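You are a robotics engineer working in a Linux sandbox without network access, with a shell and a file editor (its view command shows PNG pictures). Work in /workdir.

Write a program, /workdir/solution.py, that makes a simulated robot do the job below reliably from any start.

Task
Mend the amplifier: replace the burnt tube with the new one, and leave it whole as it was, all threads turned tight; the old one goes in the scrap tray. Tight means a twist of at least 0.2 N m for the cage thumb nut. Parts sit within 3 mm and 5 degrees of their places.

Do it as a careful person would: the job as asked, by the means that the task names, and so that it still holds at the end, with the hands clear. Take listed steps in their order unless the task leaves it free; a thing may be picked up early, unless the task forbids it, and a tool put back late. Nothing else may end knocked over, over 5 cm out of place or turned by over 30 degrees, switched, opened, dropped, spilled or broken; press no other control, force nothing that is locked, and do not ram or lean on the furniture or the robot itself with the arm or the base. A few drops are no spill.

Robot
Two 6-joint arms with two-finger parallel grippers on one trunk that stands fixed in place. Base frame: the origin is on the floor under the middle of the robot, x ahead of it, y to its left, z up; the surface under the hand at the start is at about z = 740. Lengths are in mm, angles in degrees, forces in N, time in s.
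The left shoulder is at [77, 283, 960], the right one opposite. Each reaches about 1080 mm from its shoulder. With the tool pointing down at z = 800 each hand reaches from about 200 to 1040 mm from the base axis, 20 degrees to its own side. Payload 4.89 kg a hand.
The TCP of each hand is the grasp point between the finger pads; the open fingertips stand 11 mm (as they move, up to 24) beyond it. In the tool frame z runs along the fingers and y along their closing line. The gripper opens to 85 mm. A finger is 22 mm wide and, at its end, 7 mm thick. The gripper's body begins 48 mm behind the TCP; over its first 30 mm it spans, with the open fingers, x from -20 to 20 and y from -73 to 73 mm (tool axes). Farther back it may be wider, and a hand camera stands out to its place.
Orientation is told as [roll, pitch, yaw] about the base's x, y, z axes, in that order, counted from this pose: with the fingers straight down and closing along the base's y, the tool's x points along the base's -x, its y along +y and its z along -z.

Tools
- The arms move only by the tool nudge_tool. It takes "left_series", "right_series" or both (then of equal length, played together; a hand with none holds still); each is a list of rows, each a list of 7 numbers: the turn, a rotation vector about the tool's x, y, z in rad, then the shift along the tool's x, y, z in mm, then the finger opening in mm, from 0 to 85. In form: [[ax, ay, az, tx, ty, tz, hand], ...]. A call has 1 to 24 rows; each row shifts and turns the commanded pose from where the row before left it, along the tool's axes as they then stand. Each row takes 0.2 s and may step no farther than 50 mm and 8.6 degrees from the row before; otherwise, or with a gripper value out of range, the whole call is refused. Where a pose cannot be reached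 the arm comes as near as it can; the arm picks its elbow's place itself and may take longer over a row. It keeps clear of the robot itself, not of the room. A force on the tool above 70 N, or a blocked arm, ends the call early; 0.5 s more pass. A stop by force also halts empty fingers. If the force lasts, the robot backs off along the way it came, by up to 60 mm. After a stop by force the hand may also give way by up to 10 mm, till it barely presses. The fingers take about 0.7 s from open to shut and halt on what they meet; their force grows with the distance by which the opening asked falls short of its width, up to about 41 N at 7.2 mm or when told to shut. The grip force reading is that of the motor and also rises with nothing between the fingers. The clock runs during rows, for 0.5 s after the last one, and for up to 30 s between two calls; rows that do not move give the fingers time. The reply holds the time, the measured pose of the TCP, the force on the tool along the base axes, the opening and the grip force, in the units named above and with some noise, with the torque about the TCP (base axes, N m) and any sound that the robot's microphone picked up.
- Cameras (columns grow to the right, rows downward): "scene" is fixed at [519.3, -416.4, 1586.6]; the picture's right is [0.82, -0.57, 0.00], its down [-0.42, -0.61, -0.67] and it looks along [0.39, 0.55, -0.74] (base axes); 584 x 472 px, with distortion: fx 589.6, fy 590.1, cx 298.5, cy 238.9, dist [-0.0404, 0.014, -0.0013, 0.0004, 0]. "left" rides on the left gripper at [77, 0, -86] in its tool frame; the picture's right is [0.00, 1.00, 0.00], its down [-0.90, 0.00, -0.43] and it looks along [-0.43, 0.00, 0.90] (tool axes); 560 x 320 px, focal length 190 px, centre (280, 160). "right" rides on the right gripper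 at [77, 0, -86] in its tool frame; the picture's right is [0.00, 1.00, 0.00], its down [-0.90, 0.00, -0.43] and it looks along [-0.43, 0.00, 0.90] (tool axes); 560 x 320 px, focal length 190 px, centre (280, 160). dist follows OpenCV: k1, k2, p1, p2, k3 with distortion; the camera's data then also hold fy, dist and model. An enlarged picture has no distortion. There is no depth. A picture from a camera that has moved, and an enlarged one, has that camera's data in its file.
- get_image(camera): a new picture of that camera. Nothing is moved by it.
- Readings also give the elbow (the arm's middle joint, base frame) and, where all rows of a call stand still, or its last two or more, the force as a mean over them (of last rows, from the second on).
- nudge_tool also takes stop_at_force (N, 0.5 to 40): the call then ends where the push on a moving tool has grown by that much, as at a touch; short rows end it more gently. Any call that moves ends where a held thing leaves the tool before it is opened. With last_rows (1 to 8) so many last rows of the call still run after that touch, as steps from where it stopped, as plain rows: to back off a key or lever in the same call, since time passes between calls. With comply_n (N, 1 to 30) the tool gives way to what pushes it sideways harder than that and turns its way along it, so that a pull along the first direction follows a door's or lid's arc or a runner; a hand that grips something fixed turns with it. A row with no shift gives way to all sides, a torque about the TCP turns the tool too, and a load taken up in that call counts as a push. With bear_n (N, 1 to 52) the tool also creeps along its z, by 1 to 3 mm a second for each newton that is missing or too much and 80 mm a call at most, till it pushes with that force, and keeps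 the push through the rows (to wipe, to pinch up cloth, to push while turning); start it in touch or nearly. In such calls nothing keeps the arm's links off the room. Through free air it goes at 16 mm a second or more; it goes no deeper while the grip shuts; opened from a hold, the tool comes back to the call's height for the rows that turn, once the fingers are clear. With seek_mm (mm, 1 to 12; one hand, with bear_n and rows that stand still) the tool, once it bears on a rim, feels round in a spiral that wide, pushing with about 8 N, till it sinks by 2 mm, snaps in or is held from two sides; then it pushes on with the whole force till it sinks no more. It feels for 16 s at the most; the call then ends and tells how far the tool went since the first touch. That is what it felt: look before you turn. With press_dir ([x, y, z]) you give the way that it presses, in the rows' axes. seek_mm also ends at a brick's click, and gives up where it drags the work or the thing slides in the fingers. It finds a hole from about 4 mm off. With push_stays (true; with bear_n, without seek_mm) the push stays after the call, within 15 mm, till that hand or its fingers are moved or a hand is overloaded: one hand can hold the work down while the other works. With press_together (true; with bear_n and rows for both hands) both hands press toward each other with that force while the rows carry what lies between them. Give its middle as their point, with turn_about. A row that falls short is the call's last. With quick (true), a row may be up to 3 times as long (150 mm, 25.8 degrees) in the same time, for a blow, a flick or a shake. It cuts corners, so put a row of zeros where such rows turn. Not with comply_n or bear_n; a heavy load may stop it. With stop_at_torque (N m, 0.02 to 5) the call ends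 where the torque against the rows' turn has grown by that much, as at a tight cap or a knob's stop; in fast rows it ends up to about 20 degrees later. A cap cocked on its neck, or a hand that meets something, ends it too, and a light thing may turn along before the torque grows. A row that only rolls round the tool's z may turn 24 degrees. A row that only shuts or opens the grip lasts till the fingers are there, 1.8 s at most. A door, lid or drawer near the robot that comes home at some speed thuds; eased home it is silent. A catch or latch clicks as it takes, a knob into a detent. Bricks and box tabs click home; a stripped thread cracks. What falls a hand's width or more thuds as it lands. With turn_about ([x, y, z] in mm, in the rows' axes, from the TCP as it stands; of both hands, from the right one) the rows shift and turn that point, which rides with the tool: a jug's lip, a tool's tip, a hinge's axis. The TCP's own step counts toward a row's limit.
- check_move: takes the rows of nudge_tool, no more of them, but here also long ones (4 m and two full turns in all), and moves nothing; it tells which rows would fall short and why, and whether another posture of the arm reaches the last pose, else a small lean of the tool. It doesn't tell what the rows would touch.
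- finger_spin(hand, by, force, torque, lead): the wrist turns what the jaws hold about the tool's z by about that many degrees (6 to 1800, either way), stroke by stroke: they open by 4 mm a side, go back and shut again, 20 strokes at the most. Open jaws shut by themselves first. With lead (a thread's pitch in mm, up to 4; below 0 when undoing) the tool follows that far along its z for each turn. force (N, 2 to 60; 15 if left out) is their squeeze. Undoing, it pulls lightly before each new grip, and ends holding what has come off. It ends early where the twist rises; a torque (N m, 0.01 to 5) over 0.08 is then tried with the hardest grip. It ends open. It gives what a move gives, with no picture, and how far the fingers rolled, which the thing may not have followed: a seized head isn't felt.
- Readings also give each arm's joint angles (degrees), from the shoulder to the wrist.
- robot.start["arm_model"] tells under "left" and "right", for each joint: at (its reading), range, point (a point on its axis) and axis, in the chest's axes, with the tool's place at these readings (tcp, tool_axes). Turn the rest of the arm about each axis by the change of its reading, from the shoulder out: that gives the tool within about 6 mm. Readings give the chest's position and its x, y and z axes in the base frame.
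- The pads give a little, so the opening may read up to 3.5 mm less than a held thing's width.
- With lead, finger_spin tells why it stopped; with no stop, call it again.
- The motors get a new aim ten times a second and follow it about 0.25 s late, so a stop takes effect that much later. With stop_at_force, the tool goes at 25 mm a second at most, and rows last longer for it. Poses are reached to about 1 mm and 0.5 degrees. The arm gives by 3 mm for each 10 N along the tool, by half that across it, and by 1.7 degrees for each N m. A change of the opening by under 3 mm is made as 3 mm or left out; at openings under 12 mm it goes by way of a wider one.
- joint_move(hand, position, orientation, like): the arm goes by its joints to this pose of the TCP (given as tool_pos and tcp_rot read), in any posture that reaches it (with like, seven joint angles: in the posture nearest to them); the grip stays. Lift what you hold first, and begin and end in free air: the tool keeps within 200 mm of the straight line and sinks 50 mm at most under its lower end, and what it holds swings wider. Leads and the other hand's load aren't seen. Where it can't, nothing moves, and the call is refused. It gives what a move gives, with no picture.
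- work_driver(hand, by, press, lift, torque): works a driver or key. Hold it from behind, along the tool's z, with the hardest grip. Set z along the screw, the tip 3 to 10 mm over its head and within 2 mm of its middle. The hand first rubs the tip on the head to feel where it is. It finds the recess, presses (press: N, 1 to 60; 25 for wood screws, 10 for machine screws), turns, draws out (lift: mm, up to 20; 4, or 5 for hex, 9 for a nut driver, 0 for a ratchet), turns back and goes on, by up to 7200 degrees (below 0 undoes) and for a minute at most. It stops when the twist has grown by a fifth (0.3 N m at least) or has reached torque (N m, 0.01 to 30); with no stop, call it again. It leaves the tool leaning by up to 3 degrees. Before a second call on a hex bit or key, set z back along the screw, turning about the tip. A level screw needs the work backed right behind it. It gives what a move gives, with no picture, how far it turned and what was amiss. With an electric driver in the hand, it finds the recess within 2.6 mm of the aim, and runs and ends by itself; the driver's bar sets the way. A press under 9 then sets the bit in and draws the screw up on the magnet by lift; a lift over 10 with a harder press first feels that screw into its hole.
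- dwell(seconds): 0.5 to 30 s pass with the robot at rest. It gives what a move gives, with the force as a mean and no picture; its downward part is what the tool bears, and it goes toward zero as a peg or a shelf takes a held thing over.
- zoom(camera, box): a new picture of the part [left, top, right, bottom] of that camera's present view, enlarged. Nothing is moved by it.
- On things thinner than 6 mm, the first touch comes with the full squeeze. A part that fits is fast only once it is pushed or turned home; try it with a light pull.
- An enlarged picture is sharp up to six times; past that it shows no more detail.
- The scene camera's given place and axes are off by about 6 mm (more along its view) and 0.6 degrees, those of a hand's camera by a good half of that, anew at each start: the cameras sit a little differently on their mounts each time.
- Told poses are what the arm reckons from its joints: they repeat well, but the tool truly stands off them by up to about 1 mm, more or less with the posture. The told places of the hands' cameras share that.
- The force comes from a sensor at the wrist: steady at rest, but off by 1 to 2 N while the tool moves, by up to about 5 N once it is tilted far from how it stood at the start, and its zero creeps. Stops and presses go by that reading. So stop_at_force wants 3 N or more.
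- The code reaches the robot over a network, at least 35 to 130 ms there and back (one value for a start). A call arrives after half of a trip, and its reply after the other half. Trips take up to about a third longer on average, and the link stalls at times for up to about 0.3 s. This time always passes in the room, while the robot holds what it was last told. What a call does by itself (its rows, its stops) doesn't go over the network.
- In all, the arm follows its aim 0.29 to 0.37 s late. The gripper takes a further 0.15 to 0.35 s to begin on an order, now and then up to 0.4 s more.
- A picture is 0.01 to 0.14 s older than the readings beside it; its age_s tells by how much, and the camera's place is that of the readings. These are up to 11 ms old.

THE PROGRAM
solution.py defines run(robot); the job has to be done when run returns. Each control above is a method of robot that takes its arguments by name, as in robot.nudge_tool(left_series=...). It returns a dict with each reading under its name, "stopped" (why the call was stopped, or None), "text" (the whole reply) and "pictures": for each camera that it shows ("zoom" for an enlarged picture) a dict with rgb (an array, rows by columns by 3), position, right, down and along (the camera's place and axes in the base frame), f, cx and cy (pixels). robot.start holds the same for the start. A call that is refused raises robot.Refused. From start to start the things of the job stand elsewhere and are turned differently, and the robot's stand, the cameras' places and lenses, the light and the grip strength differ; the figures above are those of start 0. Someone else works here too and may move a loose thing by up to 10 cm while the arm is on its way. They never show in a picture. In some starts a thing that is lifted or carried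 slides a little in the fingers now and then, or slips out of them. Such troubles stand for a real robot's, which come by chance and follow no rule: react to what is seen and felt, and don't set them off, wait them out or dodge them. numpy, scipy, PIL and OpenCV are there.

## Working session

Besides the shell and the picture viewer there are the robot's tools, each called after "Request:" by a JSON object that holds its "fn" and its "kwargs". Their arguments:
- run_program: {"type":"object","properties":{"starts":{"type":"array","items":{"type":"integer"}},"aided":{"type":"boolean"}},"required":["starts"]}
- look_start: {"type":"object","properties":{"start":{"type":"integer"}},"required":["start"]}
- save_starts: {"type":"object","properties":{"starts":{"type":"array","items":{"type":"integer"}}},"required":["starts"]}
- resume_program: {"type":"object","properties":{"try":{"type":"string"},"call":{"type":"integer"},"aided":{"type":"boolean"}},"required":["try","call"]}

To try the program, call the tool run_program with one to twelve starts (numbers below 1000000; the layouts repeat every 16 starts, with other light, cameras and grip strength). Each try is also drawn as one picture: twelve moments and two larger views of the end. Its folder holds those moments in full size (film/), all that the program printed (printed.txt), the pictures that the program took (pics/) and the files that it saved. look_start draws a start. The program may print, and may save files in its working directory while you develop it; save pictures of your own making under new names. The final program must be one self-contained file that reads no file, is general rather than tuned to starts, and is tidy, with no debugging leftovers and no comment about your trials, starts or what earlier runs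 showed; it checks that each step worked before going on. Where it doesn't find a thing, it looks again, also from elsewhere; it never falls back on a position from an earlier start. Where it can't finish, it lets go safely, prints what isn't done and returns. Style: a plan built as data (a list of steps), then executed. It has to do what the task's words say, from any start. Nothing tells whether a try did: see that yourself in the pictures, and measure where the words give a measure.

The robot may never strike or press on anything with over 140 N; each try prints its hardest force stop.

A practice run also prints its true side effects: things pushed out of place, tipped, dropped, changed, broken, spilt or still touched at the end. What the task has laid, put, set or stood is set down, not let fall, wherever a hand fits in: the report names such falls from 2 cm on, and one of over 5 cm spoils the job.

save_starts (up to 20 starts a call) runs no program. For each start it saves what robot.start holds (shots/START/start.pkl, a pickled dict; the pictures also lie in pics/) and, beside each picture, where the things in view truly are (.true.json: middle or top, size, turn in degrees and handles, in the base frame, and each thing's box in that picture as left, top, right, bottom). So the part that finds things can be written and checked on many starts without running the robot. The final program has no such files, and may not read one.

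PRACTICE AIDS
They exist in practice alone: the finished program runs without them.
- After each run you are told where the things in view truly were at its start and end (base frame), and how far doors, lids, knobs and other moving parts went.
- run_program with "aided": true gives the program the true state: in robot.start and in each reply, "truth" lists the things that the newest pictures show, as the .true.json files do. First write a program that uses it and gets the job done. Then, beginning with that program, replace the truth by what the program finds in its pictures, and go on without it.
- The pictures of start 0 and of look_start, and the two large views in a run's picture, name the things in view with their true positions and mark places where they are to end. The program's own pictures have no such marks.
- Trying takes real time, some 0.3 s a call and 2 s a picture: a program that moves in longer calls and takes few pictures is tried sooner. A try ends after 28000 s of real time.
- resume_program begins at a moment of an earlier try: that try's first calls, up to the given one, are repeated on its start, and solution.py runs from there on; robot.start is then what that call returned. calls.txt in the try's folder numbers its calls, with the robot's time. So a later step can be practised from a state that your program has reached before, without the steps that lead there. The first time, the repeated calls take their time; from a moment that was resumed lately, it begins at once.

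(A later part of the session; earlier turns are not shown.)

```bash
cd /workdir; cat src/e_bench.py
```

```text
# ---------------------------------------------------------------------------- the bench

class Bench:
    """Both arms, and what is known of the things before them.

    The amplifier's frame has its origin on the chassis under the burnt tube; at() takes places
    as (ahead, left, up) from there.
    """

    NUT_TOP, MAT, TABLE = 86.0, -49.0, -60.0
    FIXED = (  # middle of the top, half length and half width
        ((0, 0, TABLE), (2000, 2000)),      # table
        ((70, 0, MAT), (140, 380)),         # repair board
        ((25, 0, 0), (75, 125)),            # chassis
        ((-56, -88, -8), (10, 30)),         # knob and switch
        ((70, 0, 56), (30, 110)),           # transformers
        ((0, 0, NUT_TOP), (26, 90)))        # cage, or the tubes and posts under it
    REST = {"left": (560.0, 400.0, 980.0), "right": (520.0, -350.0, 980.0)}

    def __init__(self, robot):
        self.left, self.right = Arm(robot, "left"), Arm(robot, "right")
        self.origin, self.heading, self.resting = None, 0.0, set()
        self.things = {name: Thing(name, kind) for name, kind in (
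            ("left nut", NUT), ("right nut", NUT), ("cage", CAGE), ("can", CAN), ("tray", TRAY),
            ("stand", STAND), ("burnt tube", BURNT_TUBE), ("new tube", NEW_TUBE))}

    def at(self, ahead, left, up):
        return self.origin + turned(yaw=self.heading) @ [ahead, left, up]

    def place_amplifier(self, nuts):
        """Sets the amplifier's frame and its parts by the tops of the left and the right nut."""
        across = nuts[0] - nuts[1]
        self.heading = np.degrees(np.arctan2(-across[0], across[1]))
        self.origin = np.mean(nuts, axis=0) - self.NUT_TOP * UP
        homes = {"left nut": nuts[0], "right nut": nuts[1], "cage": self.at(0, 0, 73),
                 "can": self.at(0, 0, 64), "burnt tube": self.at(0, 0, 28.5)}
        for name, home in homes.items():
            thing = self.things[name]
            thing.home, thing.middle, thing.heading, thing.fitted = home, home, self.heading + 90, True
        self.things["new tube"].home = homes["burnt tube"]

    def fixed(self):
        if self.origin is None:
            return []
        return [Block(self.at(*top), self.heading, half) for top, half in self.FIXED]

    def loose(self, but=None):
        held = [arm.hold.thing for arm in (self.left, self.right) if arm.hold]
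        return [thing for thing in self.things.values()
                if thing.middle is not None and not thing.fitted and thing not in (but, *held)]

    def blocks(self, but=None):
        return self.fixed() + [thing.block() for thing in self.loose(but)]

    def resting_at(self, thing, place):
        """The thing's middle when it rests on table, board or chassis at that place."""
        floor = max(block.top[2] for block in self.fixed()[:3] if block.beside(place) < 0)
        return np.array([place[0], place[1], floor + thing.kind.rise])

    # ---- moving

    def choose(self, arm, options, opening, room, blocks, headroom=0.0, test=None):
        """The cheapest of (cost, position, axes) within reach; each mm less room costs extra."""
        points, best = arm.points(opening), (np.inf, None, None)
        for cost, position, axes in sorted(options, key=lambda option: option[0]):
            if cost >= best[0]:
                break
            if test and not test(position, axes):
                continue
            placed = position + points @ axes.T
            lack = max(0.0, room - min(block.distance(placed).min() for block in blocks))
            cost += 8 * lack / room
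            if lack < room and cost < best[0] and arm.reaches(position, axes, headroom):
                best = cost, position, axes
        if best[1] is None:
            raise Trouble(f"the {arm.hand} hand finds no room to get there")
        return best[1:]

    def travel(self, arm, position, axes, opening=None):
        """Goes to a pose over whatever is in the way; it rises and sinks straight."""
        if opening is None:
            opening = arm.opening
        points = arm.points(arm.hold.thing.kind.width if arm.hold else max(opening, arm.opening))
        goal, blocks = (position, axes), self.blocks()

        def lift(place, own):
            placed = place + points @ own.T
            return max([0.0] + [block.top[2] + 14 - placed[block.beside(placed) < 18, 2].min(initial=np.inf)
                                for block in blocks])

        def drawn_in(place, own):
            inward = (arm.hinges[0] - place) * [1, 1, 0] / apart(arm.hinges[0], place)
            for back in range(0, 200, 10):
                nearer = place + back * inward
                if arm.joints_for(nearer + lift(nearer, own) * UP, own, 10) is not None:
                    return nearer, own
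            raise Trouble(f"the {arm.hand} hand finds no way")

        way = between(arm.aim, goal, steps_between(arm.aim, goal, 25))
        way = [arm.aim, *(drawn_in(*pose) for pose in way[:-1]), goal]
        lifts = [lift(*pose) for pose in way]
        way = [(place + more * UP, own)
               for (place, own), more in zip(way, ndimage.maximum_filter1d(lifts, 3, mode="nearest"))]
        stopped = way[0][0][2] > arm.aim[0][2] + 1 and arm.follow(way[:1], 25)
        if not stopped:
            arm.opening = opening
            stopped = arm.follow(way[1:] + [goal])
        self.check_hold(arm)
        if stopped or np.linalg.norm(arm.pose[0] - position) > 6:
            arm.aim = arm.pose
            raise Trouble(f"the {arm.hand} hand did not get through")

    def rest(self, arm):
        if arm not in self.resting:
            self.travel(arm, np.array(self.REST[arm.hand]), attitude(0), 85.0)
            self.resting.add(arm)

    def use(self, arm):
        """Clears the bench for one arm."""
        self.rest(self.right if arm is self.left else self.left)
        self.resting.discard(arm)
        return arm

    # ---- looking

    def aim_camera(self, arm, point, radius, distance, yaw=None, lean=0.0, slant=0.0):
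        """Brings the camera to that distance from a point, slanted so far from straight above."""
        if yaw is None:
            yaw = angles_of(arm.aim[1])[2]
        options, tilts = [], (0, -12, 12, -24, 24)
        for turn, tip, roll, more in itertools.product(range(-180, 180, 30), tilts, tilts, (0, 40, 80)):
            axes = attitude(yaw + turn, lean + tip, roll)
            camera = point + turned(0, -slant, yaw + turn) @ UP * (distance + more)
            cost = abs(turn) / 45 + np.hypot(tip, roll) / 12 + more / 40
            options.append((cost, camera - axes @ arm.CAMERA, axes))
        pose = self.choose(arm, options, 85, 15, self.blocks(),
                           test=lambda position, axes: arm.sees(position, axes, ring(point, radius)))
        self.travel(arm, *pose, 85.0)

    def guesses(self, arm, thing, around):
        """Where to look for a thing: where it was, then what shows in wider pictures."""
        if thing.middle is not None:
            around = thing.middle
            yield around
        for ahead, left, yaw in ((0, 0, 0), (-110, 0, 60), (-40, -130, -40), (-40, 130, 40)):
            middle = self.at(0, 0, self.MAT + 0.6 * thing.kind.height)
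            middle[:2] = around[:2] + (ahead, left)
            try:
                self.aim_camera(arm, middle, 20, 270, self.heading + yaw, slant=15)
            except Trouble:
                continue
            view = arm.look()
            for block in self.fixed()[2:] + [other.block() for other in self.loose(thing)]:
                view.hide(block.points(block.top[2] - self.at(0, 0, self.MAT)[2]))
            places = spots(view, middle, 230, thing.kind.shade, thing.kind.width)
            if thing.kind is STAND:
                places = [place for place in places if self.fixed()[1].beside(place) < -20]
            for place in places[:3]:
                yield self.resting_at(thing, place)

    def find(self, arm, thing, around=None, yaw=None, lean=0.0):
        """Measures a loose thing from straight above, and searches for it where it has gone."""
        radius, close = thing.kind.radius, 5 + thing.kind.width / 10
        for guess in self.guesses(arm, thing, around):
            for _ in range(3):
                try:
                    self.aim_camera(arm, guess, min(radius + 3, 75), thing.kind.distance, yaw, lean)
                except Trouble:
                    break
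                reach = 14 + radius / 4
                fit = thing.measure(arm.zoom(ring(guess, radius + reach)), guess, reach)
                if fit is None:
                    break
                middle = self.resting_at(thing, fit[0])
                if np.linalg.norm(middle - guess) < close:
                    thing.middle, thing.heading = middle, fit[1]
                    return
                guess = middle
        raise Trouble(f"the {thing.name} is not to be seen")

    def calibrate(self, arm, things, views):
        """Looks at fixed discs from many sides; returns where they are and corrects the camera."""
        sightings = []
        for number, yaw, lean, slant in views:
            thing = things[number]
            self.aim_camera(arm, thing.middle, 24, 150, self.heading + yaw, lean, slant)
            view = arm.zoom(ring(thing.middle, 36))
            fit = thing.measure(view, thing.middle, 20)
            if fit:
                sightings.append((number, view, fit[0]))
        if len(sightings) < len(views) - 2:
            raise Trouble(f"the {things[0].name} does not show clearly")
        return arm.calibrate(sightings, np.array([thing.middle for thing in things]))

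    # ---- taking and putting

    def check_hold(self, arm):
        if arm.hold and arm.read("width") < arm.hold.thing.kind.width - 6:
            thing, arm.hold = arm.hold.thing, None
            if not thing.fitted:
                thing.middle = self.resting_at(thing, arm.pose[0])
            raise Trouble(f"the {thing.name} has slipped from the fingers")

    def grasp(self, arm, thing, position, axes, opening, own_axes=None):
        before = position - 36 * axes[:, 2]
        self.travel(arm, before, axes, opening)
        arm.settle(before, axes)
        if arm.feel(position, 5) and np.linalg.norm(arm.pose[0] - position) > 3:
            arm.follow([(before, axes)])
            raise Trouble(f"the fingers met something on the way to the {thing.name}")
        position, axes = arm.pose
        arm.grip(0.0)
        if abs(arm.read("width") - thing.kind.width + 0.8) > 3:
            arm.grip(opening)
            raise Trouble(f"the fingers missed the {thing.name}")
        level = turned(yaw=thing.heading)
        own_axes = level if own_axes is None else own_axes
        middle = axes.T @ (thing.middle - position) * [1, 0, 1]
        shape = (thing.block().points(thing.kind.height) - thing.middle) @ level
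        arm.hold = Hold(thing, middle, axes.T @ own_axes, middle + shape @ own_axes.T @ axes)

    def release(self, arm):
        width, arm.hold = arm.hold.thing.kind.width, None
        arm.grip(width + (8 if width < 25 else 12))

    def pick_upright(self, arm, thing):
        """Takes a loose nut, can or cage from above."""
        self.find(arm, thing, yaw=self.heading + 90 if thing.kind is not CAGE else thing.heading - 90)
        yaws = range(-180, 180, 30) if thing.kind.disc else (0, 180)
        if thing.kind is CAGE:
            thing.heading = self.heading + 90 + wrapped(thing.heading - self.heading - 90, 180)
        position = thing.middle + GRIP_ABOVE_TOP[thing.kind] * UP
        options = [(abs(turn) / 90, position, attitude(thing.heading + turn)) for turn in yaws]
        opening = thing.kind.width + 14
        pose = self.choose(arm, options, opening, 2.5, self.blocks(thing), 40)
        self.grasp(arm, thing, *pose, opening)

    def pick_lying(self, arm, thing):
        """Takes a lying tube from above, leaning as far as its neighbours ask."""
        self.find(arm, thing)
        options = []
        for turn, lean, roll in itertools.product((0, 180), range(-30, 31, 10), range(-24, 25, 8)):
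            axes = attitude(thing.heading + turn, lean, roll)
            swing = abs(wrapped(thing.heading + turn - angles_of(arm.aim[1])[2]))
            for slide, depth in itertools.product(range(-9, 10, 3), (7, 5, 3)):
                crossing = thing.middle + slide * toward(thing.heading)
                cost = swing / 500 + abs(lean) / 25 + abs(roll) / 20 + abs(slide) / 7 + (7 - depth) / 4
                options.append((cost, crossing - (fingertip_reach(0) - depth) * axes[:, 2], axes))
        pose = self.choose(arm, options, 30, 3.5, self.blocks(thing), 50)
        self.grasp(arm, thing, *pose, 30.0)

    def set_down(self, arm, middle, axes):
        """Lowers the held thing till it is borne and lets go; False if the place is taken."""
        hold = arm.hold
        position = middle - axes @ hold.middle
        self.travel(arm, position + 26 * UP, axes)
        arm.feel(position - 8 * UP)
        self.check_hold(arm)
        if arm.pose[0][2] - position[2] > 16:
            return False
        own = axes @ hold.axes
        hold.thing.middle, hold.thing.heading = middle, np.degrees(np.arctan2(own[1, 0], own[0, 0]))
        self.release(arm)
        arm.shift(-30 * axes[:, 2] * abs(axes[2, 1]) + 40 * UP, 15)
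        return True

    def laying_options(self, arm, middle, headings):
        """(cost, position, axes) for laying the held tube level, rolled about its own axis."""
        options = []
        for (number, heading), roll in itertools.product(enumerate(headings), range(-40, 41, 4)):
            axes = turned(yaw=heading) @ turned(roll=roll) @ arm.hold.axes.T
            options.append((number / 10 + 4 * abs(axes[2, 1]), middle - axes @ arm.hold.middle, axes))
        return options

    def park(self, arm):
        """Sets the held thing down at the first of its parking places that is free."""
        thing = arm.hold.thing
        for ahead, left in PARKING[thing.kind]:
            middle = self.resting_at(thing, self.at(ahead, left, 0))
            parked = Block(middle, self.heading + 90, thing.kind.half, thing.kind.rounding)
            room = 60 if thing.kind in (NEW_TUBE, BURNT_TUBE) else 30
            if any(parked.beside(other.block().points(1)).min() < room for other in self.loose()):
                continue
            if thing.kind in (NEW_TUBE, BURNT_TUBE):
                options = self.laying_options(arm, middle, [self.heading + 90])
                axes = min(options, key=lambda option: option[0])[2]
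            elif thing.kind is NUT:
                axes = attitude(self.heading + 90)
            else:
                axes = turned(yaw=self.heading + 90) @ arm.hold.axes.T
            if self.set_down(arm, middle, axes):
                return
        raise Trouble(f"there is no free place for the {thing.name}")

    def pull_out(self, arm):
        """Draws the held can or tube straight up off its socket."""
        thing, arm.heard = arm.hold.thing, ""
        arm.shift(32 * UP, 3)
        if "pop" in arm.heard or (arm.read("width") > 10 and abs(arm.read("force")[2]) < 6):
            thing.fitted = False
        self.check_hold(arm)
        if thing.fitted:
            raise Trouble(f"the {thing.name} does not come off")

    def feel_in(self, arm, seat, axes, rim, spacing, above):
        """Lowers the held thing onto its seat; where it lands on the rim, it tries all round.

        rim is how much higher it then stops, above the height from which it goes by feel.
        """
        across = axes[:, 1]
        along = np.cross(across, UP)
        grid = [(spacing * (i + j % 2 / 2), spacing * 0.87 * j)
                for i, j in itertools.product(range(-6, 7), range(-2, 3))]
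        grid.sort(key=lambda offset: np.hypot(offset[0], 2 * offset[1]))
        self.travel(arm, seat + above * UP, axes)
        hover, stops = above, []
        for ahead, aside in grid[:40]:
            place = seat + ahead * along + aside * across
            arm.settle(place + hover * UP, axes)
            arm.feel(place - 5 * UP)
            self.check_hold(arm)
            height = arm.pose[0][2] - seat[2]
            if height < rim / 2:
                return
            stops.append((height, place))
            hover = max(height for height, _ in stops[-6:]) + 2.5
            arm.shift((hover - height) * UP)
            low = [stop for stop in stops if stop[0] < 2.5 * rim]
            if low and np.ptp([height for height, _ in low]) > 0.7 * rim:
                place = min(low, key=lambda stop: stop[0])[1]
                arm.settle(place + hover * UP, axes)
                arm.feel(place - 5 * UP)
                if arm.pose[0][2] - seat[2] < max(stop[0] for stop in low) - rim / 2:
                    return
                arm.shift((seat[2] + hover - arm.pose[0][2]) * UP)
                stops = []
        raise Trouble(f"the {arm.hold.thing.name} does not find its seat")

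    def press_home(self, arm):
        """Pushes the held can or tube down till it snaps in, and lets go."""
        thing = arm.hold.thing
        for _ in range(14):
            if "snap" in arm.heard or arm.read("force")[2] > 48 or arm.shift(-3 * UP, 1.5):
                break
        arm.shift((arm.pose[0][2] - arm.aim[0][2]) * UP)
        if "snap" not in arm.heard:
            raise Trouble(f"the {thing.name} does not snap in")
        thing.middle, thing.fitted = thing.home, True
        self.release(arm)

    def let_go(self):
        """Frees both hands: what they carry is parked, or else set down where it is."""
        for arm in (self.left, self.right):
            try:
                self.check_hold(arm)
                if arm.hold and not arm.hold.thing.fitted:
                    self.park(arm)
            except Trouble:
                if arm.hold:
                    arm.feel(arm.pose[0] - 250 * UP)
                    arm.hold.thing.middle = self.resting_at(arm.hold.thing, arm.pose[0])
            if arm.hold:
                self.release(arm)


GRIP_ABOVE_TOP = {NUT: 13.4, CAN: -4.0, CAGE: -5.0}
TUBE_PLACES = ((-210, -140), (-210, -40), (-210, -240), (-270, -90), (-270, -190))
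PARKING = {  # (ahead, left) in the amplifier's frame
    NUT: ((-25, 200), (-25, 290), (45, 320), (45, 180)),
    CAN: ((50, 245), (50, 330), (50, 180), (-25, 340)),
    CAGE: ((-160, 230), (-240, 230), (-160, 330)),
    NEW_TUBE: TUBE_PLACES, BURNT_TUBE: TUBE_PLACES}
```

```bash
cd /workdir; cat src/f_steps.py; cat dev/shim.py dev/build.sh dev/r.sh dev/rep.py dev/ed.py
```

```text
# ---------------------------------------------------------------------------- the steps

NUT_SPACING, THREAD_PITCH, THREAD_LENGTH = 148.0, 1.0, 6.8
STROKE, TIGHT = 300.0, 0.36


def spot_nuts(arm):
    """The tops of the left and the right thumb nut, as far as the uncorrected camera tells."""
    for x, y, yaw in ((800, 190, 0), (780, 300, -25), (760, 90, 0), (680, 190, 0)):
        arm.follow([(np.array([x, y, TABLE_HEIGHT + 280]), attitude(yaw, 10))])
        middle, nuts = np.array([x + 40, y, TABLE_HEIGHT + Bench.NUT_TOP - Bench.TABLE]), []
        for place in spots(arm.look(), middle, 230, "brass", NUT.width)[:6]:
            fit = Thing("nut", NUT).measure(arm.zoom(ring(place, 38)), place, 22)
            if fit:
                for other in nuts:
                    if abs(apart(other, fit[0]) - NUT_SPACING) < 10:
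                        return sorted((other, fit[0]), key=lambda nut: -nut[1])
                nuts.append(fit[0])
    raise Trouble("the thumb nuts are not to be seen")


def measure_amplifier(bench):
    """Finds the two nuts, and by them the amplifier and the left camera's true mount."""
    for arm in (bench.left, bench.right):
        arm.balance(np.array([660.0, arm.pose[0][1] / 2, TABLE_HEIGHT]))
    arm = bench.use(bench.left)
    if bench.origin is not None:
        bench.travel(arm, np.array(bench.REST["left"]), attitude(0))
    bench.place_amplifier(spot_nuts(arm))
    views = ((0, 0, 35, 55), (0, -60, 0, 29), (0, -130, 0, 0), (1, -60, 0, 29), (1, 30, 10, 35),
             (1, 90, 0, 0), (0, 150, -30, -5), (0, 120, 0, 29), (0, 40, 0, 29))
    nuts = bench.calibrate(arm, [bench.things["left nut"], bench.things["right nut"]], views)
    if abs(apart(*nuts) - NUT_SPACING) > 2:
        raise Trouble("the thumb nuts were not measured well")
    nuts[:, 2] = nuts[:, 2].mean()
    bench.place_amplifier(nuts)


def survey_supplies(bench):
    """Corrects the right camera by the tube stand, and finds the tray and the new tube."""
    arm, stand = bench.use(bench.right), bench.things["stand"]
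    bench.find(arm, stand, bench.at(-20, -220, 0))
    views = ((0, 130, 0, 0), (0, 90, 0, 29), (0, 30, 35, 50), (0, -20, 0, 29), (0, -80, 0, 0),
             (0, -140, -30, 0), (0, -150, 0, 29))
    stand.middle = bench.calibrate(arm, [stand], views)[0]
    bench.find(arm, bench.things["tray"], bench.at(30, -260, 0))
    bench.find(arm, bench.things["new tube"], bench.at(-40, -220, 0))


def stroke_middle(arm, place):
    """The yaw about which the wrist has room for a whole stroke."""
    joints = arm.joints_for(place, attitude(0))
    if joints is None:
        raise Trouble("the nut is out of reach")
    return float(np.clip(-joints[5], -12, 12))


def undo_nut(bench, name):
    arm, nut = bench.use(bench.left), bench.things[name]
    if not nut.fitted:
        return
    position = nut.home + GRIP_ABOVE_TOP[NUT] * UP
    bench.grasp(arm, nut, position, attitude(stroke_middle(arm, position) - STROKE / 2), 36.0)
    lead = THREAD_PITCH * STROKE / 360
    for stroke in range(1, 16):
        if arm.spin(-STROKE):
            raise Trouble(f"the {name} does not turn")
        if stroke * lead > THREAD_LENGTH - 0.5:
            slack = arm.read("force")[2]
            arm.shift(4 * UP, 2)
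            if slack - arm.read("force")[2] < 2.5:
                break
        height = position[2] + min(stroke * lead, THREAD_LENGTH)
        arm.regrip(36.0, STROKE, arm.aim[0][2] - height)
    else:
        raise Trouble(f"the {name} does not come off")
    arm.shift(12 * UP, 4)
    bench.check_hold(arm)
    nut.fitted = False
    bench.park(arm)


def take_off_cage(bench):
    arm, cage = bench.use(bench.left), bench.things["cage"]
    if cage.fitted:
        bench.grasp(arm, cage, cage.home + GRIP_ABOVE_TOP[CAGE] * UP, attitude(cage.heading), 68.0)
        if arm.feel(arm.aim[0] + 20 * UP, 15):
            raise Trouble("the cage is caught")
        cage.fitted = False
        bench.park(arm)


def take_off_can(bench):
    arm, can = bench.use(bench.left), bench.things["can"]
    if can.fitted:
        bench.grasp(arm, can, can.home + GRIP_ABOVE_TOP[CAN] * UP, attitude(can.heading), 42.0)
        bench.pull_out(arm)
        bench.park(arm)


def slanted_grip(middle, up_the_tube, axes):
    """Where the hand holds a tube at 45 degrees, so that it can both stand and lie."""
    return middle - 4.5 * up_the_tube - 21.5 * axes[:, 2]


def pull_burnt_tube(bench):
    arm, tube = bench.use(bench.left), bench.things["burnt tube"]
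    if tube.fitted:
        axes = attitude(bench.heading, 45)
        bench.grasp(arm, tube, slanted_grip(tube.home, UP, axes), axes, 29.0, turned(0, -90, bench.heading))
        bench.pull_out(arm)
        bench.park(arm)


def scrap_burnt_tube(bench):
    arm, tube, tray = bench.use(bench.right), bench.things["burnt tube"], bench.things["tray"]
    bench.find(arm, tray)
    bench.pick_lying(arm, tube)
    middle = tray.middle + (4 + tube.kind.rise - TRAY.rise) * UP
    headings = [tray.heading + turn for turn in (0, 180, 30, 210, -30, 150, 60, 240, -60, 120, 90, 270)]
    raised = [(cost, position + 40 * UP, axes) for cost, position, axes in bench.laying_options(arm, middle, headings)]
    axes = bench.choose(arm, raised, 30, 8, bench.blocks(), 25)[1]
    if not bench.set_down(arm, middle, axes):
        raise Trouble("something is in the way in the tray")


def fetch_new_tube(bench):
    arm = bench.use(bench.right)
    bench.pick_lying(arm, bench.things["new tube"])
    bench.park(arm)


def plug_in_new_tube(bench):
    arm, tube = bench.use(bench.left), bench.things["new tube"]
    bench.find(arm, tube, yaw=tube.heading, lean=-25)
    axes = attitude(tube.heading, -45)
    bench.grasp(arm, tube, slanted_grip(tube.middle, toward(tube.heading), axes), axes, 34.0)
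    axes, arm.heard = attitude(bench.heading, 45), ""
    bench.feel_in(arm, tube.home - axes @ arm.hold.middle, axes, 7.0, 1.4, 18.0)
    bench.press_home(arm)


def put_on_can(bench):
    arm, can = bench.use(bench.left), bench.things["can"]
    bench.pick_upright(arm, can)
    axes, arm.heard = attitude(bench.heading + 90), ""
    bench.feel_in(arm, can.home - axes @ arm.hold.middle, axes, 8.0, 1.8, 66.0)
    bench.press_home(arm)


def put_on_cage(bench):
    arm, cage = bench.use(bench.left), bench.things["cage"]
    bench.pick_upright(arm, cage)
    axes = attitude(bench.heading + 90)
    bench.feel_in(arm, cage.home - axes @ arm.hold.middle, axes, 14.0, 1.6, 95.0)
    cage.middle, cage.fitted = cage.home, True
    bench.release(arm)


def screw_on_nut(bench, name):
    arm, nut = bench.use(bench.left), bench.things[name]
    bench.pick_upright(arm, nut)
    position = nut.home + GRIP_ABOVE_TOP[NUT] * UP
    first = stroke_middle(arm, position) + STROKE / 2
    axes = attitude(first)
    bench.feel_in(arm, nut.home + THREAD_LENGTH * UP - axes @ arm.hold.middle, axes, 5.5, 1.1, 16.0)
    nut.middle, nut.fitted = nut.home, True
    arm.grip(36.0)
    arm.settle(position + THREAD_LENGTH * UP, axes)
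    slack, depth = arm.read("ft_torque")[2], 0.0
    arm.grip(0.0)
    while depth < THREAD_LENGTH + 4:
        step = 23.5 if depth < THREAD_LENGTH - 2 else 8.0
        if arm.spin(STROKE, step, stop_at_torque=0.12):
            for _ in range(10):
                if arm.read("ft_torque")[2] - slack < TIGHT:
                    arm.spin(1.0)
            if arm.read("ft_torque")[2] - slack >= TIGHT:
                break
        swept = first - angles_of(arm.aim[1])[2]
        depth += THREAD_PITCH * max(swept, 60) / 360
        height = position[2] + max(THREAD_LENGTH - depth, 0)
        arm.regrip(36.0, -swept, arm.aim[0][2] - height)
    else:
        raise Trouble(f"the {name} does not come tight")
    bench.release(arm)
    bench.aim_camera(arm, nut.home, 24, 150, slant=29)
    fit = nut.measure(arm.zoom(ring(nut.home, 30)), nut.home, 12)
    if fit is None or apart(fit[0], nut.home) > 1.3:
        raise Trouble(f"the {name} is not down on the cage")


def withdraw(bench):
    for arm in (bench.left, bench.right):
        bench.rest(arm)


PLAN = [
    ("measure the amplifier", measure_amplifier),
    ("find the tray and the new tube", survey_supplies),
    ("undo the left nut", undo_nut, "left nut"),
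    ("undo the right nut", undo_nut, "right nut"),
    ("take off the cage", take_off_cage),
    ("take off the screening can", take_off_can),
    ("pull the burnt tube", pull_burnt_tube),
    ("lay the burnt tube in the scrap tray", scrap_burnt_tube),
    ("fetch the new tube", fetch_new_tube),
    ("plug in the new tube", plug_in_new_tube),
    ("put on the screening can", put_on_can),
    ("put on the cage", put_on_cage),
    ("tighten the left nut", screw_on_nut, "left nut"),
    ("tighten the right nut", screw_on_nut, "right nut"),
    ("withdraw the hands", withdraw),
]
ATTEMPTS = 4


def carry_out(robot, bench, what, action, *arguments):
    """Tries one step a few times and tells whether it got done."""
    for _ in range(ATTEMPTS):
        try:
            action(bench, *arguments)
            return True
        except (Trouble, robot.Refused) as trouble:
            print(f"{what}: {trouble}")
            bench.let_go()
    return False


def run(robot):
    bench = Bench(robot)
    for number, step in enumerate(PLAN):
        if not carry_out(robot, bench, *step):
            print("Not done:", "; ".join(what for what, *_ in PLAN[number:]))
            carry_out(robot, bench, *PLAN[-1])
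            return
    print("The amplifier is mended.")


# ---- development logging (not part of the final program)
import pickle as _pk, traceback as _tb, time as _tm
LOG = []
class _Rec:
    def __init__(s, robot):
        s._r = robot; s.start = robot.start; s.Refused = robot.Refused; s.truth = {}; s.clock = 0; s.n = 0; s.last_truth = None
    def __getattr__(s, name):
        f = getattr(s._r, name)
        def call(**k):
            r = f(**k); s.n += 1; s.clock = r.get('clock', s.clock)
            if 'truth' in r: s.last_truth = r['truth']
            e = dict(t='call', n=s.n, name=name, clock=s.clock, args={a: (len(b) if a.endswith('series') else b) for a, b in k.items()})
            for h in ('left', 'right'):
                if h + '_series' in k:
                    e.update(hand=h, pos=r[h+'_tool_pos'], rot=r[h+'_tcp_rot'], F=r[h+'_force'], T=r[h+'_ft_torque'], w=r[h+'_width'], stopped=r['stopped'],
                             extra=[l for l in r['text'].split('\n') if 'allow a turn' not in l and not l.startswith(('left_', 'right_', 'chest', 'clock', 'stopped'))])
            LOG.append(e); return r
        return call
def _pack(v):
    p = dict(v.picture); p['rgb'] = cv2.imencode('.png', np.asarray(p['rgb']))[1]
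    return dict(picture=p, tool_axes=v.tool_axes, gains=v.gains, position=v.position, axes=v.axes, hidden=cv2.imencode('.png', v.hidden)[1])
_run, _carry, _measure, _spots, _cal, _fp, _fd = run, carry_out, Thing.measure, spots, Arm.calibrate, fit_pattern, fit_disc
_R = [None]; _raw = [None]
def fit_pattern(*a):
    _raw[0] = _fp(*a); return _raw[0]
def fit_disc(*a):
    _raw[0] = _fd(*a); return _raw[0]
def _m(self, view, guess, reach):
    out = _measure(self, view, guess, reach)
    LOG.append(dict(t='measure', n=_R[0].n, name=self.name, view=_pack(view), guess=guess, reach=reach, out=out, raw=_raw[0], truth=_R[0].last_truth))
    return out
Thing.measure = _m
def spots(view, middle, half, name, size):
    out = _spots(view, middle, half, name, size)
    LOG.append(dict(t='spots', n=_R[0].n, view=_pack(view), args=(middle, half, name, size), out=out, truth=_R[0].last_truth))
    return out
def _c(self, sightings, marks):
    out = _cal(self, sightings, marks)
    LOG.append(dict(t='cal', n=_R[0].n, hand=self.hand, mount=self.mount, marks=out, count=len(sightings)))
    return out
Arm.calibrate = _c
def carry_out(robot, bench, what, *a):
    LOG.append(dict(t='step', n=robot.n, what=what, clock=robot.clock, cpu=_tm.process_time(),
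                    state=dict(origin=bench.origin, heading=bench.heading, things={k: (t.middle, t.heading, t.home, t.fitted) for k, t in bench.things.items()},
                               arms={h.hand: (h.mount, h.gains, h.aim, h.opening) for h in (bench.left, bench.right)})))
    if STOP_AT and what == STOP_AT: raise SystemExit
    return _carry(robot, bench, what, *a)
STOP_AT = None
def run(robot):
    _R[0] = _Rec(robot)
    try: _run(_R[0])
    except SystemExit: print('stopped before', STOP_AT)
    except Exception: print(_tb.format_exc()[-1200:])
    _pk.dump(LOG, open('log.pkl', 'wb'))
#!/bin/bash
# build.sh final | dev [stop step]
cd /workdir; cat src/[a-f]_*.py > solution.py
if [ "$1" = dev ]; then cat dev/shim.py >> solution.py; [ -n "$2" ] && echo "STOP_AT = '$2'" >> solution.py; fi
python3 -m py_compile solution.py && wc -l solution.py
#!/bin/bash
python3 /workdir/dev/rep.py "$@" | sed 's/np.float64//g; s/array//g; s/stopped in row//; s/the force on the tool/F/; s/(left hand)//; s/(right hand)//; s/, / /g; s/\.0\b//g' | cut -c1-165
import sys,pickle,glob,re,numpy as np,cv2
sys.path.insert(0,'/workdir/dev')
from lg import *
S={}
exec(''.join(open(f).read() for f in sorted(glob.glob('/workdir/src/[a-f]_*.py'))),S) if False else None
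def src():
    import types; m=types.ModuleType('sol'); sys.modules['sol']=m
    exec(''.join(open(f).read() for f in sorted(glob.glob('/workdir/src/[a-f]_*.py'))),m.__dict__); return m
def view(m,d):
    p=dict(d['picture']); p['rgb']=cv2.imdecode(p['rgb'],1)
    v=m.View(p,d['tool_axes'],np.zeros(6),d['gains']); v.position=d['position']; v.axes=d['axes']; v.hidden=cv2.imdecode(d['hidden'],0); return v
TN={'left nut':'cage thumb nut','right nut':'cage thumb nut','cage':'black tube cage','can':'red screening can','tray':'amp scrap','burnt tube':'burnt tube','new tube':'new tube'}
def true_of(e):
    c=[t for t in (e['truth'] or []) if t['name']==TN.get(e['name'])]
    if not c: return None
    return min(c,key=lambda t:np.linalg.norm(np.array(t.get('centre',t.get('top')))[:2]-e['guess'][:2]))
def calls(l,a=0,b=1e9):
    for e in l:
        if not a<=e['n']<=b: continue
        if e['t']=='step': print('==',e['what'],e['clock'])
        elif e['t']=='call' and 'pos' in e: print(e['n'],e['clock'],e['hand'][0],list(e['args'].values()),e['pos'],e['rot'],'F',e['F'],'T',e['T'][2],'w',e['w'],(e['stopped'] or '')[:60],' '.join(e['extra'])[:100])
        elif e['t']=='measure':
            t=true_of(e); print('   measure',e['name'],e['guess'].round(1),'->',None if e['raw'] is None else [np.round(x,2) for x in e['raw']],'ok' if e['out'] else 'NONE',t and (t.get('centre',t.get('top')),t['yaw'],t.get('tilt')))
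        elif e['t']=='spots': print('   spots',e['args'][2],[p[:2].round() for p in e['out'][:4]])
        elif e['t']=='cal': print('   cal',e['hand'],e['mount'].round(2),e['marks'].round(2).tolist(),e['count'])
if __name__=='__main__':
    L=logs(sys.argv[1]); calls(L[int(sys.argv[2])],*map(float,sys.argv[3:]))
def sub(f,a,b,n=1):
    p='/workdir/src/'+f; s=open(p).read()
    assert s.count(a)>=1,(f,a)
    assert n==0 or s.count(a)==n,(f,a,s.count(a))
    open(p,'w').write(s.replace(a,b))
def cut(f,a,b,new):
    p='/workdir/src/'+f; s=open(p).read(); i=s.index(a); j=s.index(b,i+1) if b else len(s)
    open(p,'w').write(s[:i]+new+s[j:])
```

```bash
cd /workdir; ls runs | tail -30; ls runs/015_start0; cat runs/015_start0/printed.txt; dev/r.sh 015 0 | grep -n -B8 -A12 "left the tool" | head -80
```

```text
006_start0
007_start0
008_start1
008_start10
008_start11
008_start12
008_start2
008_start3
008_start4
008_start5
008_start6
008_start7
008_start8
008_start9
009_start0
010_start0
011_start0
012_start0
012_start12
012_start3
012_start9
013_start0
014_start0
014_start12
014_start3
014_start9
015_start0
015_start4
015_start5
015_start7
calls.txt
film
film.png
log.pkl
pics
printed.txt
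solution.py
take off the cage: the cage has slipped from the fingers
take off the screening can: the left hand did not get through
take off the screening can: the fingers met something on the way to the can
take off the screening can: the left hand did not get through
take off the screening can: the left hand did not get through
Not done: take off the screening can; pull the burnt tube; lay the burnt tube in the scrap tray; fetch the new tube; plug in the new tube; put on the screening can; put on the cage; tighten the left nut; tighten the right nut; withdraw the hands
125-== take off the cage 287.8
126-119 291.5 l [15] [869.1 139.3 904.5] [0 0.2 89.6] F [-0.2 0.1 0] T 0.01 w 68.8  
127-120 292.6 l [2] [869.1 139.5 904.5] [0 0.3 89.7] F [0 0.1 -0.1] T 0.01 w 68.8  
128-121 293.8 l [2] [869.9 138.8 903.2] [-0.3 -0.2 90.1] F [-0.1 -0.2 0] T 0.02 w 68.8  
129-122 294.9 l [2] [870.8 139.6 903.2] [0.4 0 90.1] F [0.2 0.2 0.1] T -0.02 w 68.8  
130-123 297.4 l [9 5] [870.7 139.5 868.2] [0.4 0 90.1] F [0 0 0.1] T 0.03 w 68.8  
131-124 299.6 l [1] [870.7 139.6 867.5] [0.4 0 90.1] F [0.1 -0.1 0.3] T 0.03 w 52  
132-125 301.4 l [5 15] [870.6 139.7 887.3] [0.4 0 90.1] F [-0.2 0.1 -2.4] T 0 w 52  
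133:126 303 l [5] [870.8 139.6 972.9] [0.2 0 90.1] F [0.1 0 -0.4] T 0 w 41.2  5 : the held thing left the tool;  
134-== take off the screening can 303
135-127 305.6 l [6] [872.4 138.6 904.6] [-1.2 0 90] F [4.4 -0.5 15.2] T 0 w 40  
136-128 307 l [3] [871.2 139 920.9] [-0.1 -0.1 90] F [0.3 -0.1 -0.3] T 0.01 w 42.8  
137-129 309 l [3] [872.5 139.7 901.1] [-1 0.1 90.1] F [7.3 -1.2 22.7] T -0.02 w 43.6  
138-130 310.1 l [2] [872.5 139.7 901.1] [-1 0.1 90] F [7.4 -1.4 22.5] T 0 w 43.6  
139-131 311.2 l [2] [872.2 139.7 901.1] [-0.5 0.1 90] F [12.5 -0.5 28.1] T -0.02 w 44.4  
140-132 313 l [2] [872 139.7 900.9] [-0.6 0.1 90.1] F [11.9 1.7 34.5] T 0 w 44.4  
141-133 314.1 l [9 5] [873.3 139.8 901.3] [-1.2 0.1 90.1] F [-0.7 -0.2 3.9] T -0.01 w 42  3 : F changed  
142-134 315.3 l [2] [872.8 139.6 901.3] [-1.1 0 90.1] F [7.4 0.8 10.5] T -0.01 w 43.2  
143-135 316.6 l [3] [869.6 139.8 919.6] [0.5 0.1 90.1] F [-0.1 0.2 -0.3] T -0.02 w 41.6  
144-136 318 l [3] [871.3 139.9 902.3] [-0.5 0.1 90.1] F [3.4 0.4 13.1] T 0 w 42.8  
145-137 319.3 l [3] [870.3 139.7 919.7] [0.5 0.1 90.1] F [0 0 -0.5] T 0 w 41.6  
```

```bash
cd /workdir; cat runs/015_start4/printed.txt;  dev/r.sh 015 4 | grep -B6 -A6 "left the tool" | head -80; cat dev/lg.py
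```

```text
undo the right nut: the right nut has slipped from the fingers
tighten the right nut: the right nut has slipped from the fingers
The amplifier is mended.
101 252.2 l [13] [870.3 65.8 903.6] [0.1 0.1 138.3] F [0.3 0.2 2] T -0.03 w 25.5  
102 257.3 l [16] [870.4 65.9 903.6] [-0.2 -0.1 -162.1] F [-0.6 2.5 0] T -0.03 w 24.1  
103 260.7 l [13] [870.4 65.7 904.5] [0 0 138.2] F [0.8 0.3 2] T -0.04 w 24.1  
104 266.1 l [16] [870.6 65.9 904.4] [-0.2 -0.2 -161.9] F [0.2 0.3 0] T -0.01 w 25.5  
105 269.4 l [13] [870.5 65.5 904.6] [0 0 138.1] F [0.1 -0.1 -0.5] T 0.01 w 25.5  
106 270.8 l [3] [870.5 65.5 908.1] [0 0.1 138] F [-0.2 0.2 -1.3] T -0.01 w 25.5  
107 272.2 l [4] [870.4 65.5 919.9] [0 0.1 138] F [-0.2 0 -0.8] T -0.01 w 0  4 : the held thing left the tool;  
108 273.5 l [2] [870.4 65.3 920.8] [0 0 138] F [-0.4 -0.2 -1.1] T -0.01 w 0  
109 279 l [24] [870.3 65.2 927.3] [0 0 -37.8] F [-0.6 0 -0.3] T 0 w 36  
110 283.6 l [19] [870.6 65.2 932.1] [-0.1 -0.2 -162.2] F [0.1 -0.2 -0.9] T -0.01 w 36  
111 284.8 l [2] [870.6 65.2 932.2] [-0.1 -0.2 -162.1] F [0 -0.4 -1] T -0.01 w 36  
112 285.9 l [2] [869.7 65.9 933.5] [-0.1 -0.2 -162.1] F [-0.1 0 -0.7] T -0.01 w 36  
113 287.1 l [2] [870.6 65.7 934.2] [0 0.5 -162.1] F [0.2 0 -0.2] T -0.01 w 36  
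--
322 764.9 l [2] [844 429.4 812.4] [0 -0.1 -17.3] F [-0.2 0.9 -1] T -0.01 w 39.4  
323 766 l [2] [844.6 430.3 811.4] [0 -0.1 -17.8] F [-0.8 0.2 -0.7] T 0 w 39.4  
324 767.2 l [2] [846.1 430.3 812.5] [0 -0.1 -17.8] F [-0.4 0 -0.6] T -0.02 w 39.4  
325 769.8 l [9 5] [845.9 430.4 776.2] [-0.1 -0.1 -17.8] F [0 0.1 -0.3] T 0 w 39.4  
326 771.1 l [1] [846 430.4 776.3] [0.1 0.4 -17.8] F [-0.1 0.2 -0.5] T -0.01 w 25.5  
327 772.4 l [2] [845.7 430.3 790.2] [0.1 0.4 -17.8] F [-0.5 0.3 -1.9] T -0.01 w 25.5  
328 774.3 l [24] [852.3 329.8 836.4] [0.3 0.1 24.9] F [0.2 0.1 -1.2] T 0 w 0  6 : the held thing left the tool;  
329 777.3 l [11] [852.1 407.2 816.8] [0.3 0.1 89.9] F [0.1 -0.4 -0.5] T -0.01 w 84.7  
   measure right nut [852.3 329.8 762.7] -> None NONE ([848 390 757] 65 0)
331 781.9 l [18] [859.6 329.9 932.6] [-0.1 -0.1 0.3] F [-0.4 0.1 -1] T -0.02 w 84.7  
   spots brass [([849. 391.]) ([980. 559.]) ([951. 537.]) ([729. 559.])]
333 786.7 l [19] [849.2 468.4 816.7] [0 0.3 90] F [-0.3 0.3 -0.7] T -0.01 w 84.7  
   measure right nut [849.3 391.3 762.7] -> [([848.01 390.01 762.72]) (12.42)] ok ([848 390 757] 65 0)
import pickle,glob,re,numpy as np,cv2
from PIL import Image, ImageDraw
def logs(run):
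    out={}
    for d in glob.glob(f'/workdir/runs/{run}_start*'):
        try: out[int(d.split('start')[-1])]=pickle.load(open(d+'/log.pkl','rb'))
        except Exception as e: print(d,e)
    return dict(sorted(out.items()))
def mont(ims,cols,path='/workdir/pics/m.png',labels=None,scale=1):
    ims=[Image.fromarray(np.ascontiguousarray(i if i.ndim==3 else np.dstack([i]*3)).astype(np.uint8)) for i in ims]
    if scale!=1: ims=[i.resize((int(i.width*scale),int(i.height*scale)),Image.LANCZOS) for i in ims]
    W=max(i.width for i in ims);H=max(i.height for i in ims)
    M=Image.new('RGB',(W*cols,H*((len(ims)+cols-1)//cols)))
    for i,im in enumerate(ims):
        if labels: ImageDraw.Draw(im).text((3,3),str(labels[i]),fill=(255,255,0))
        M.paste(im,((i%cols)*W,(i//cols)*H))
    M.save(path)
```

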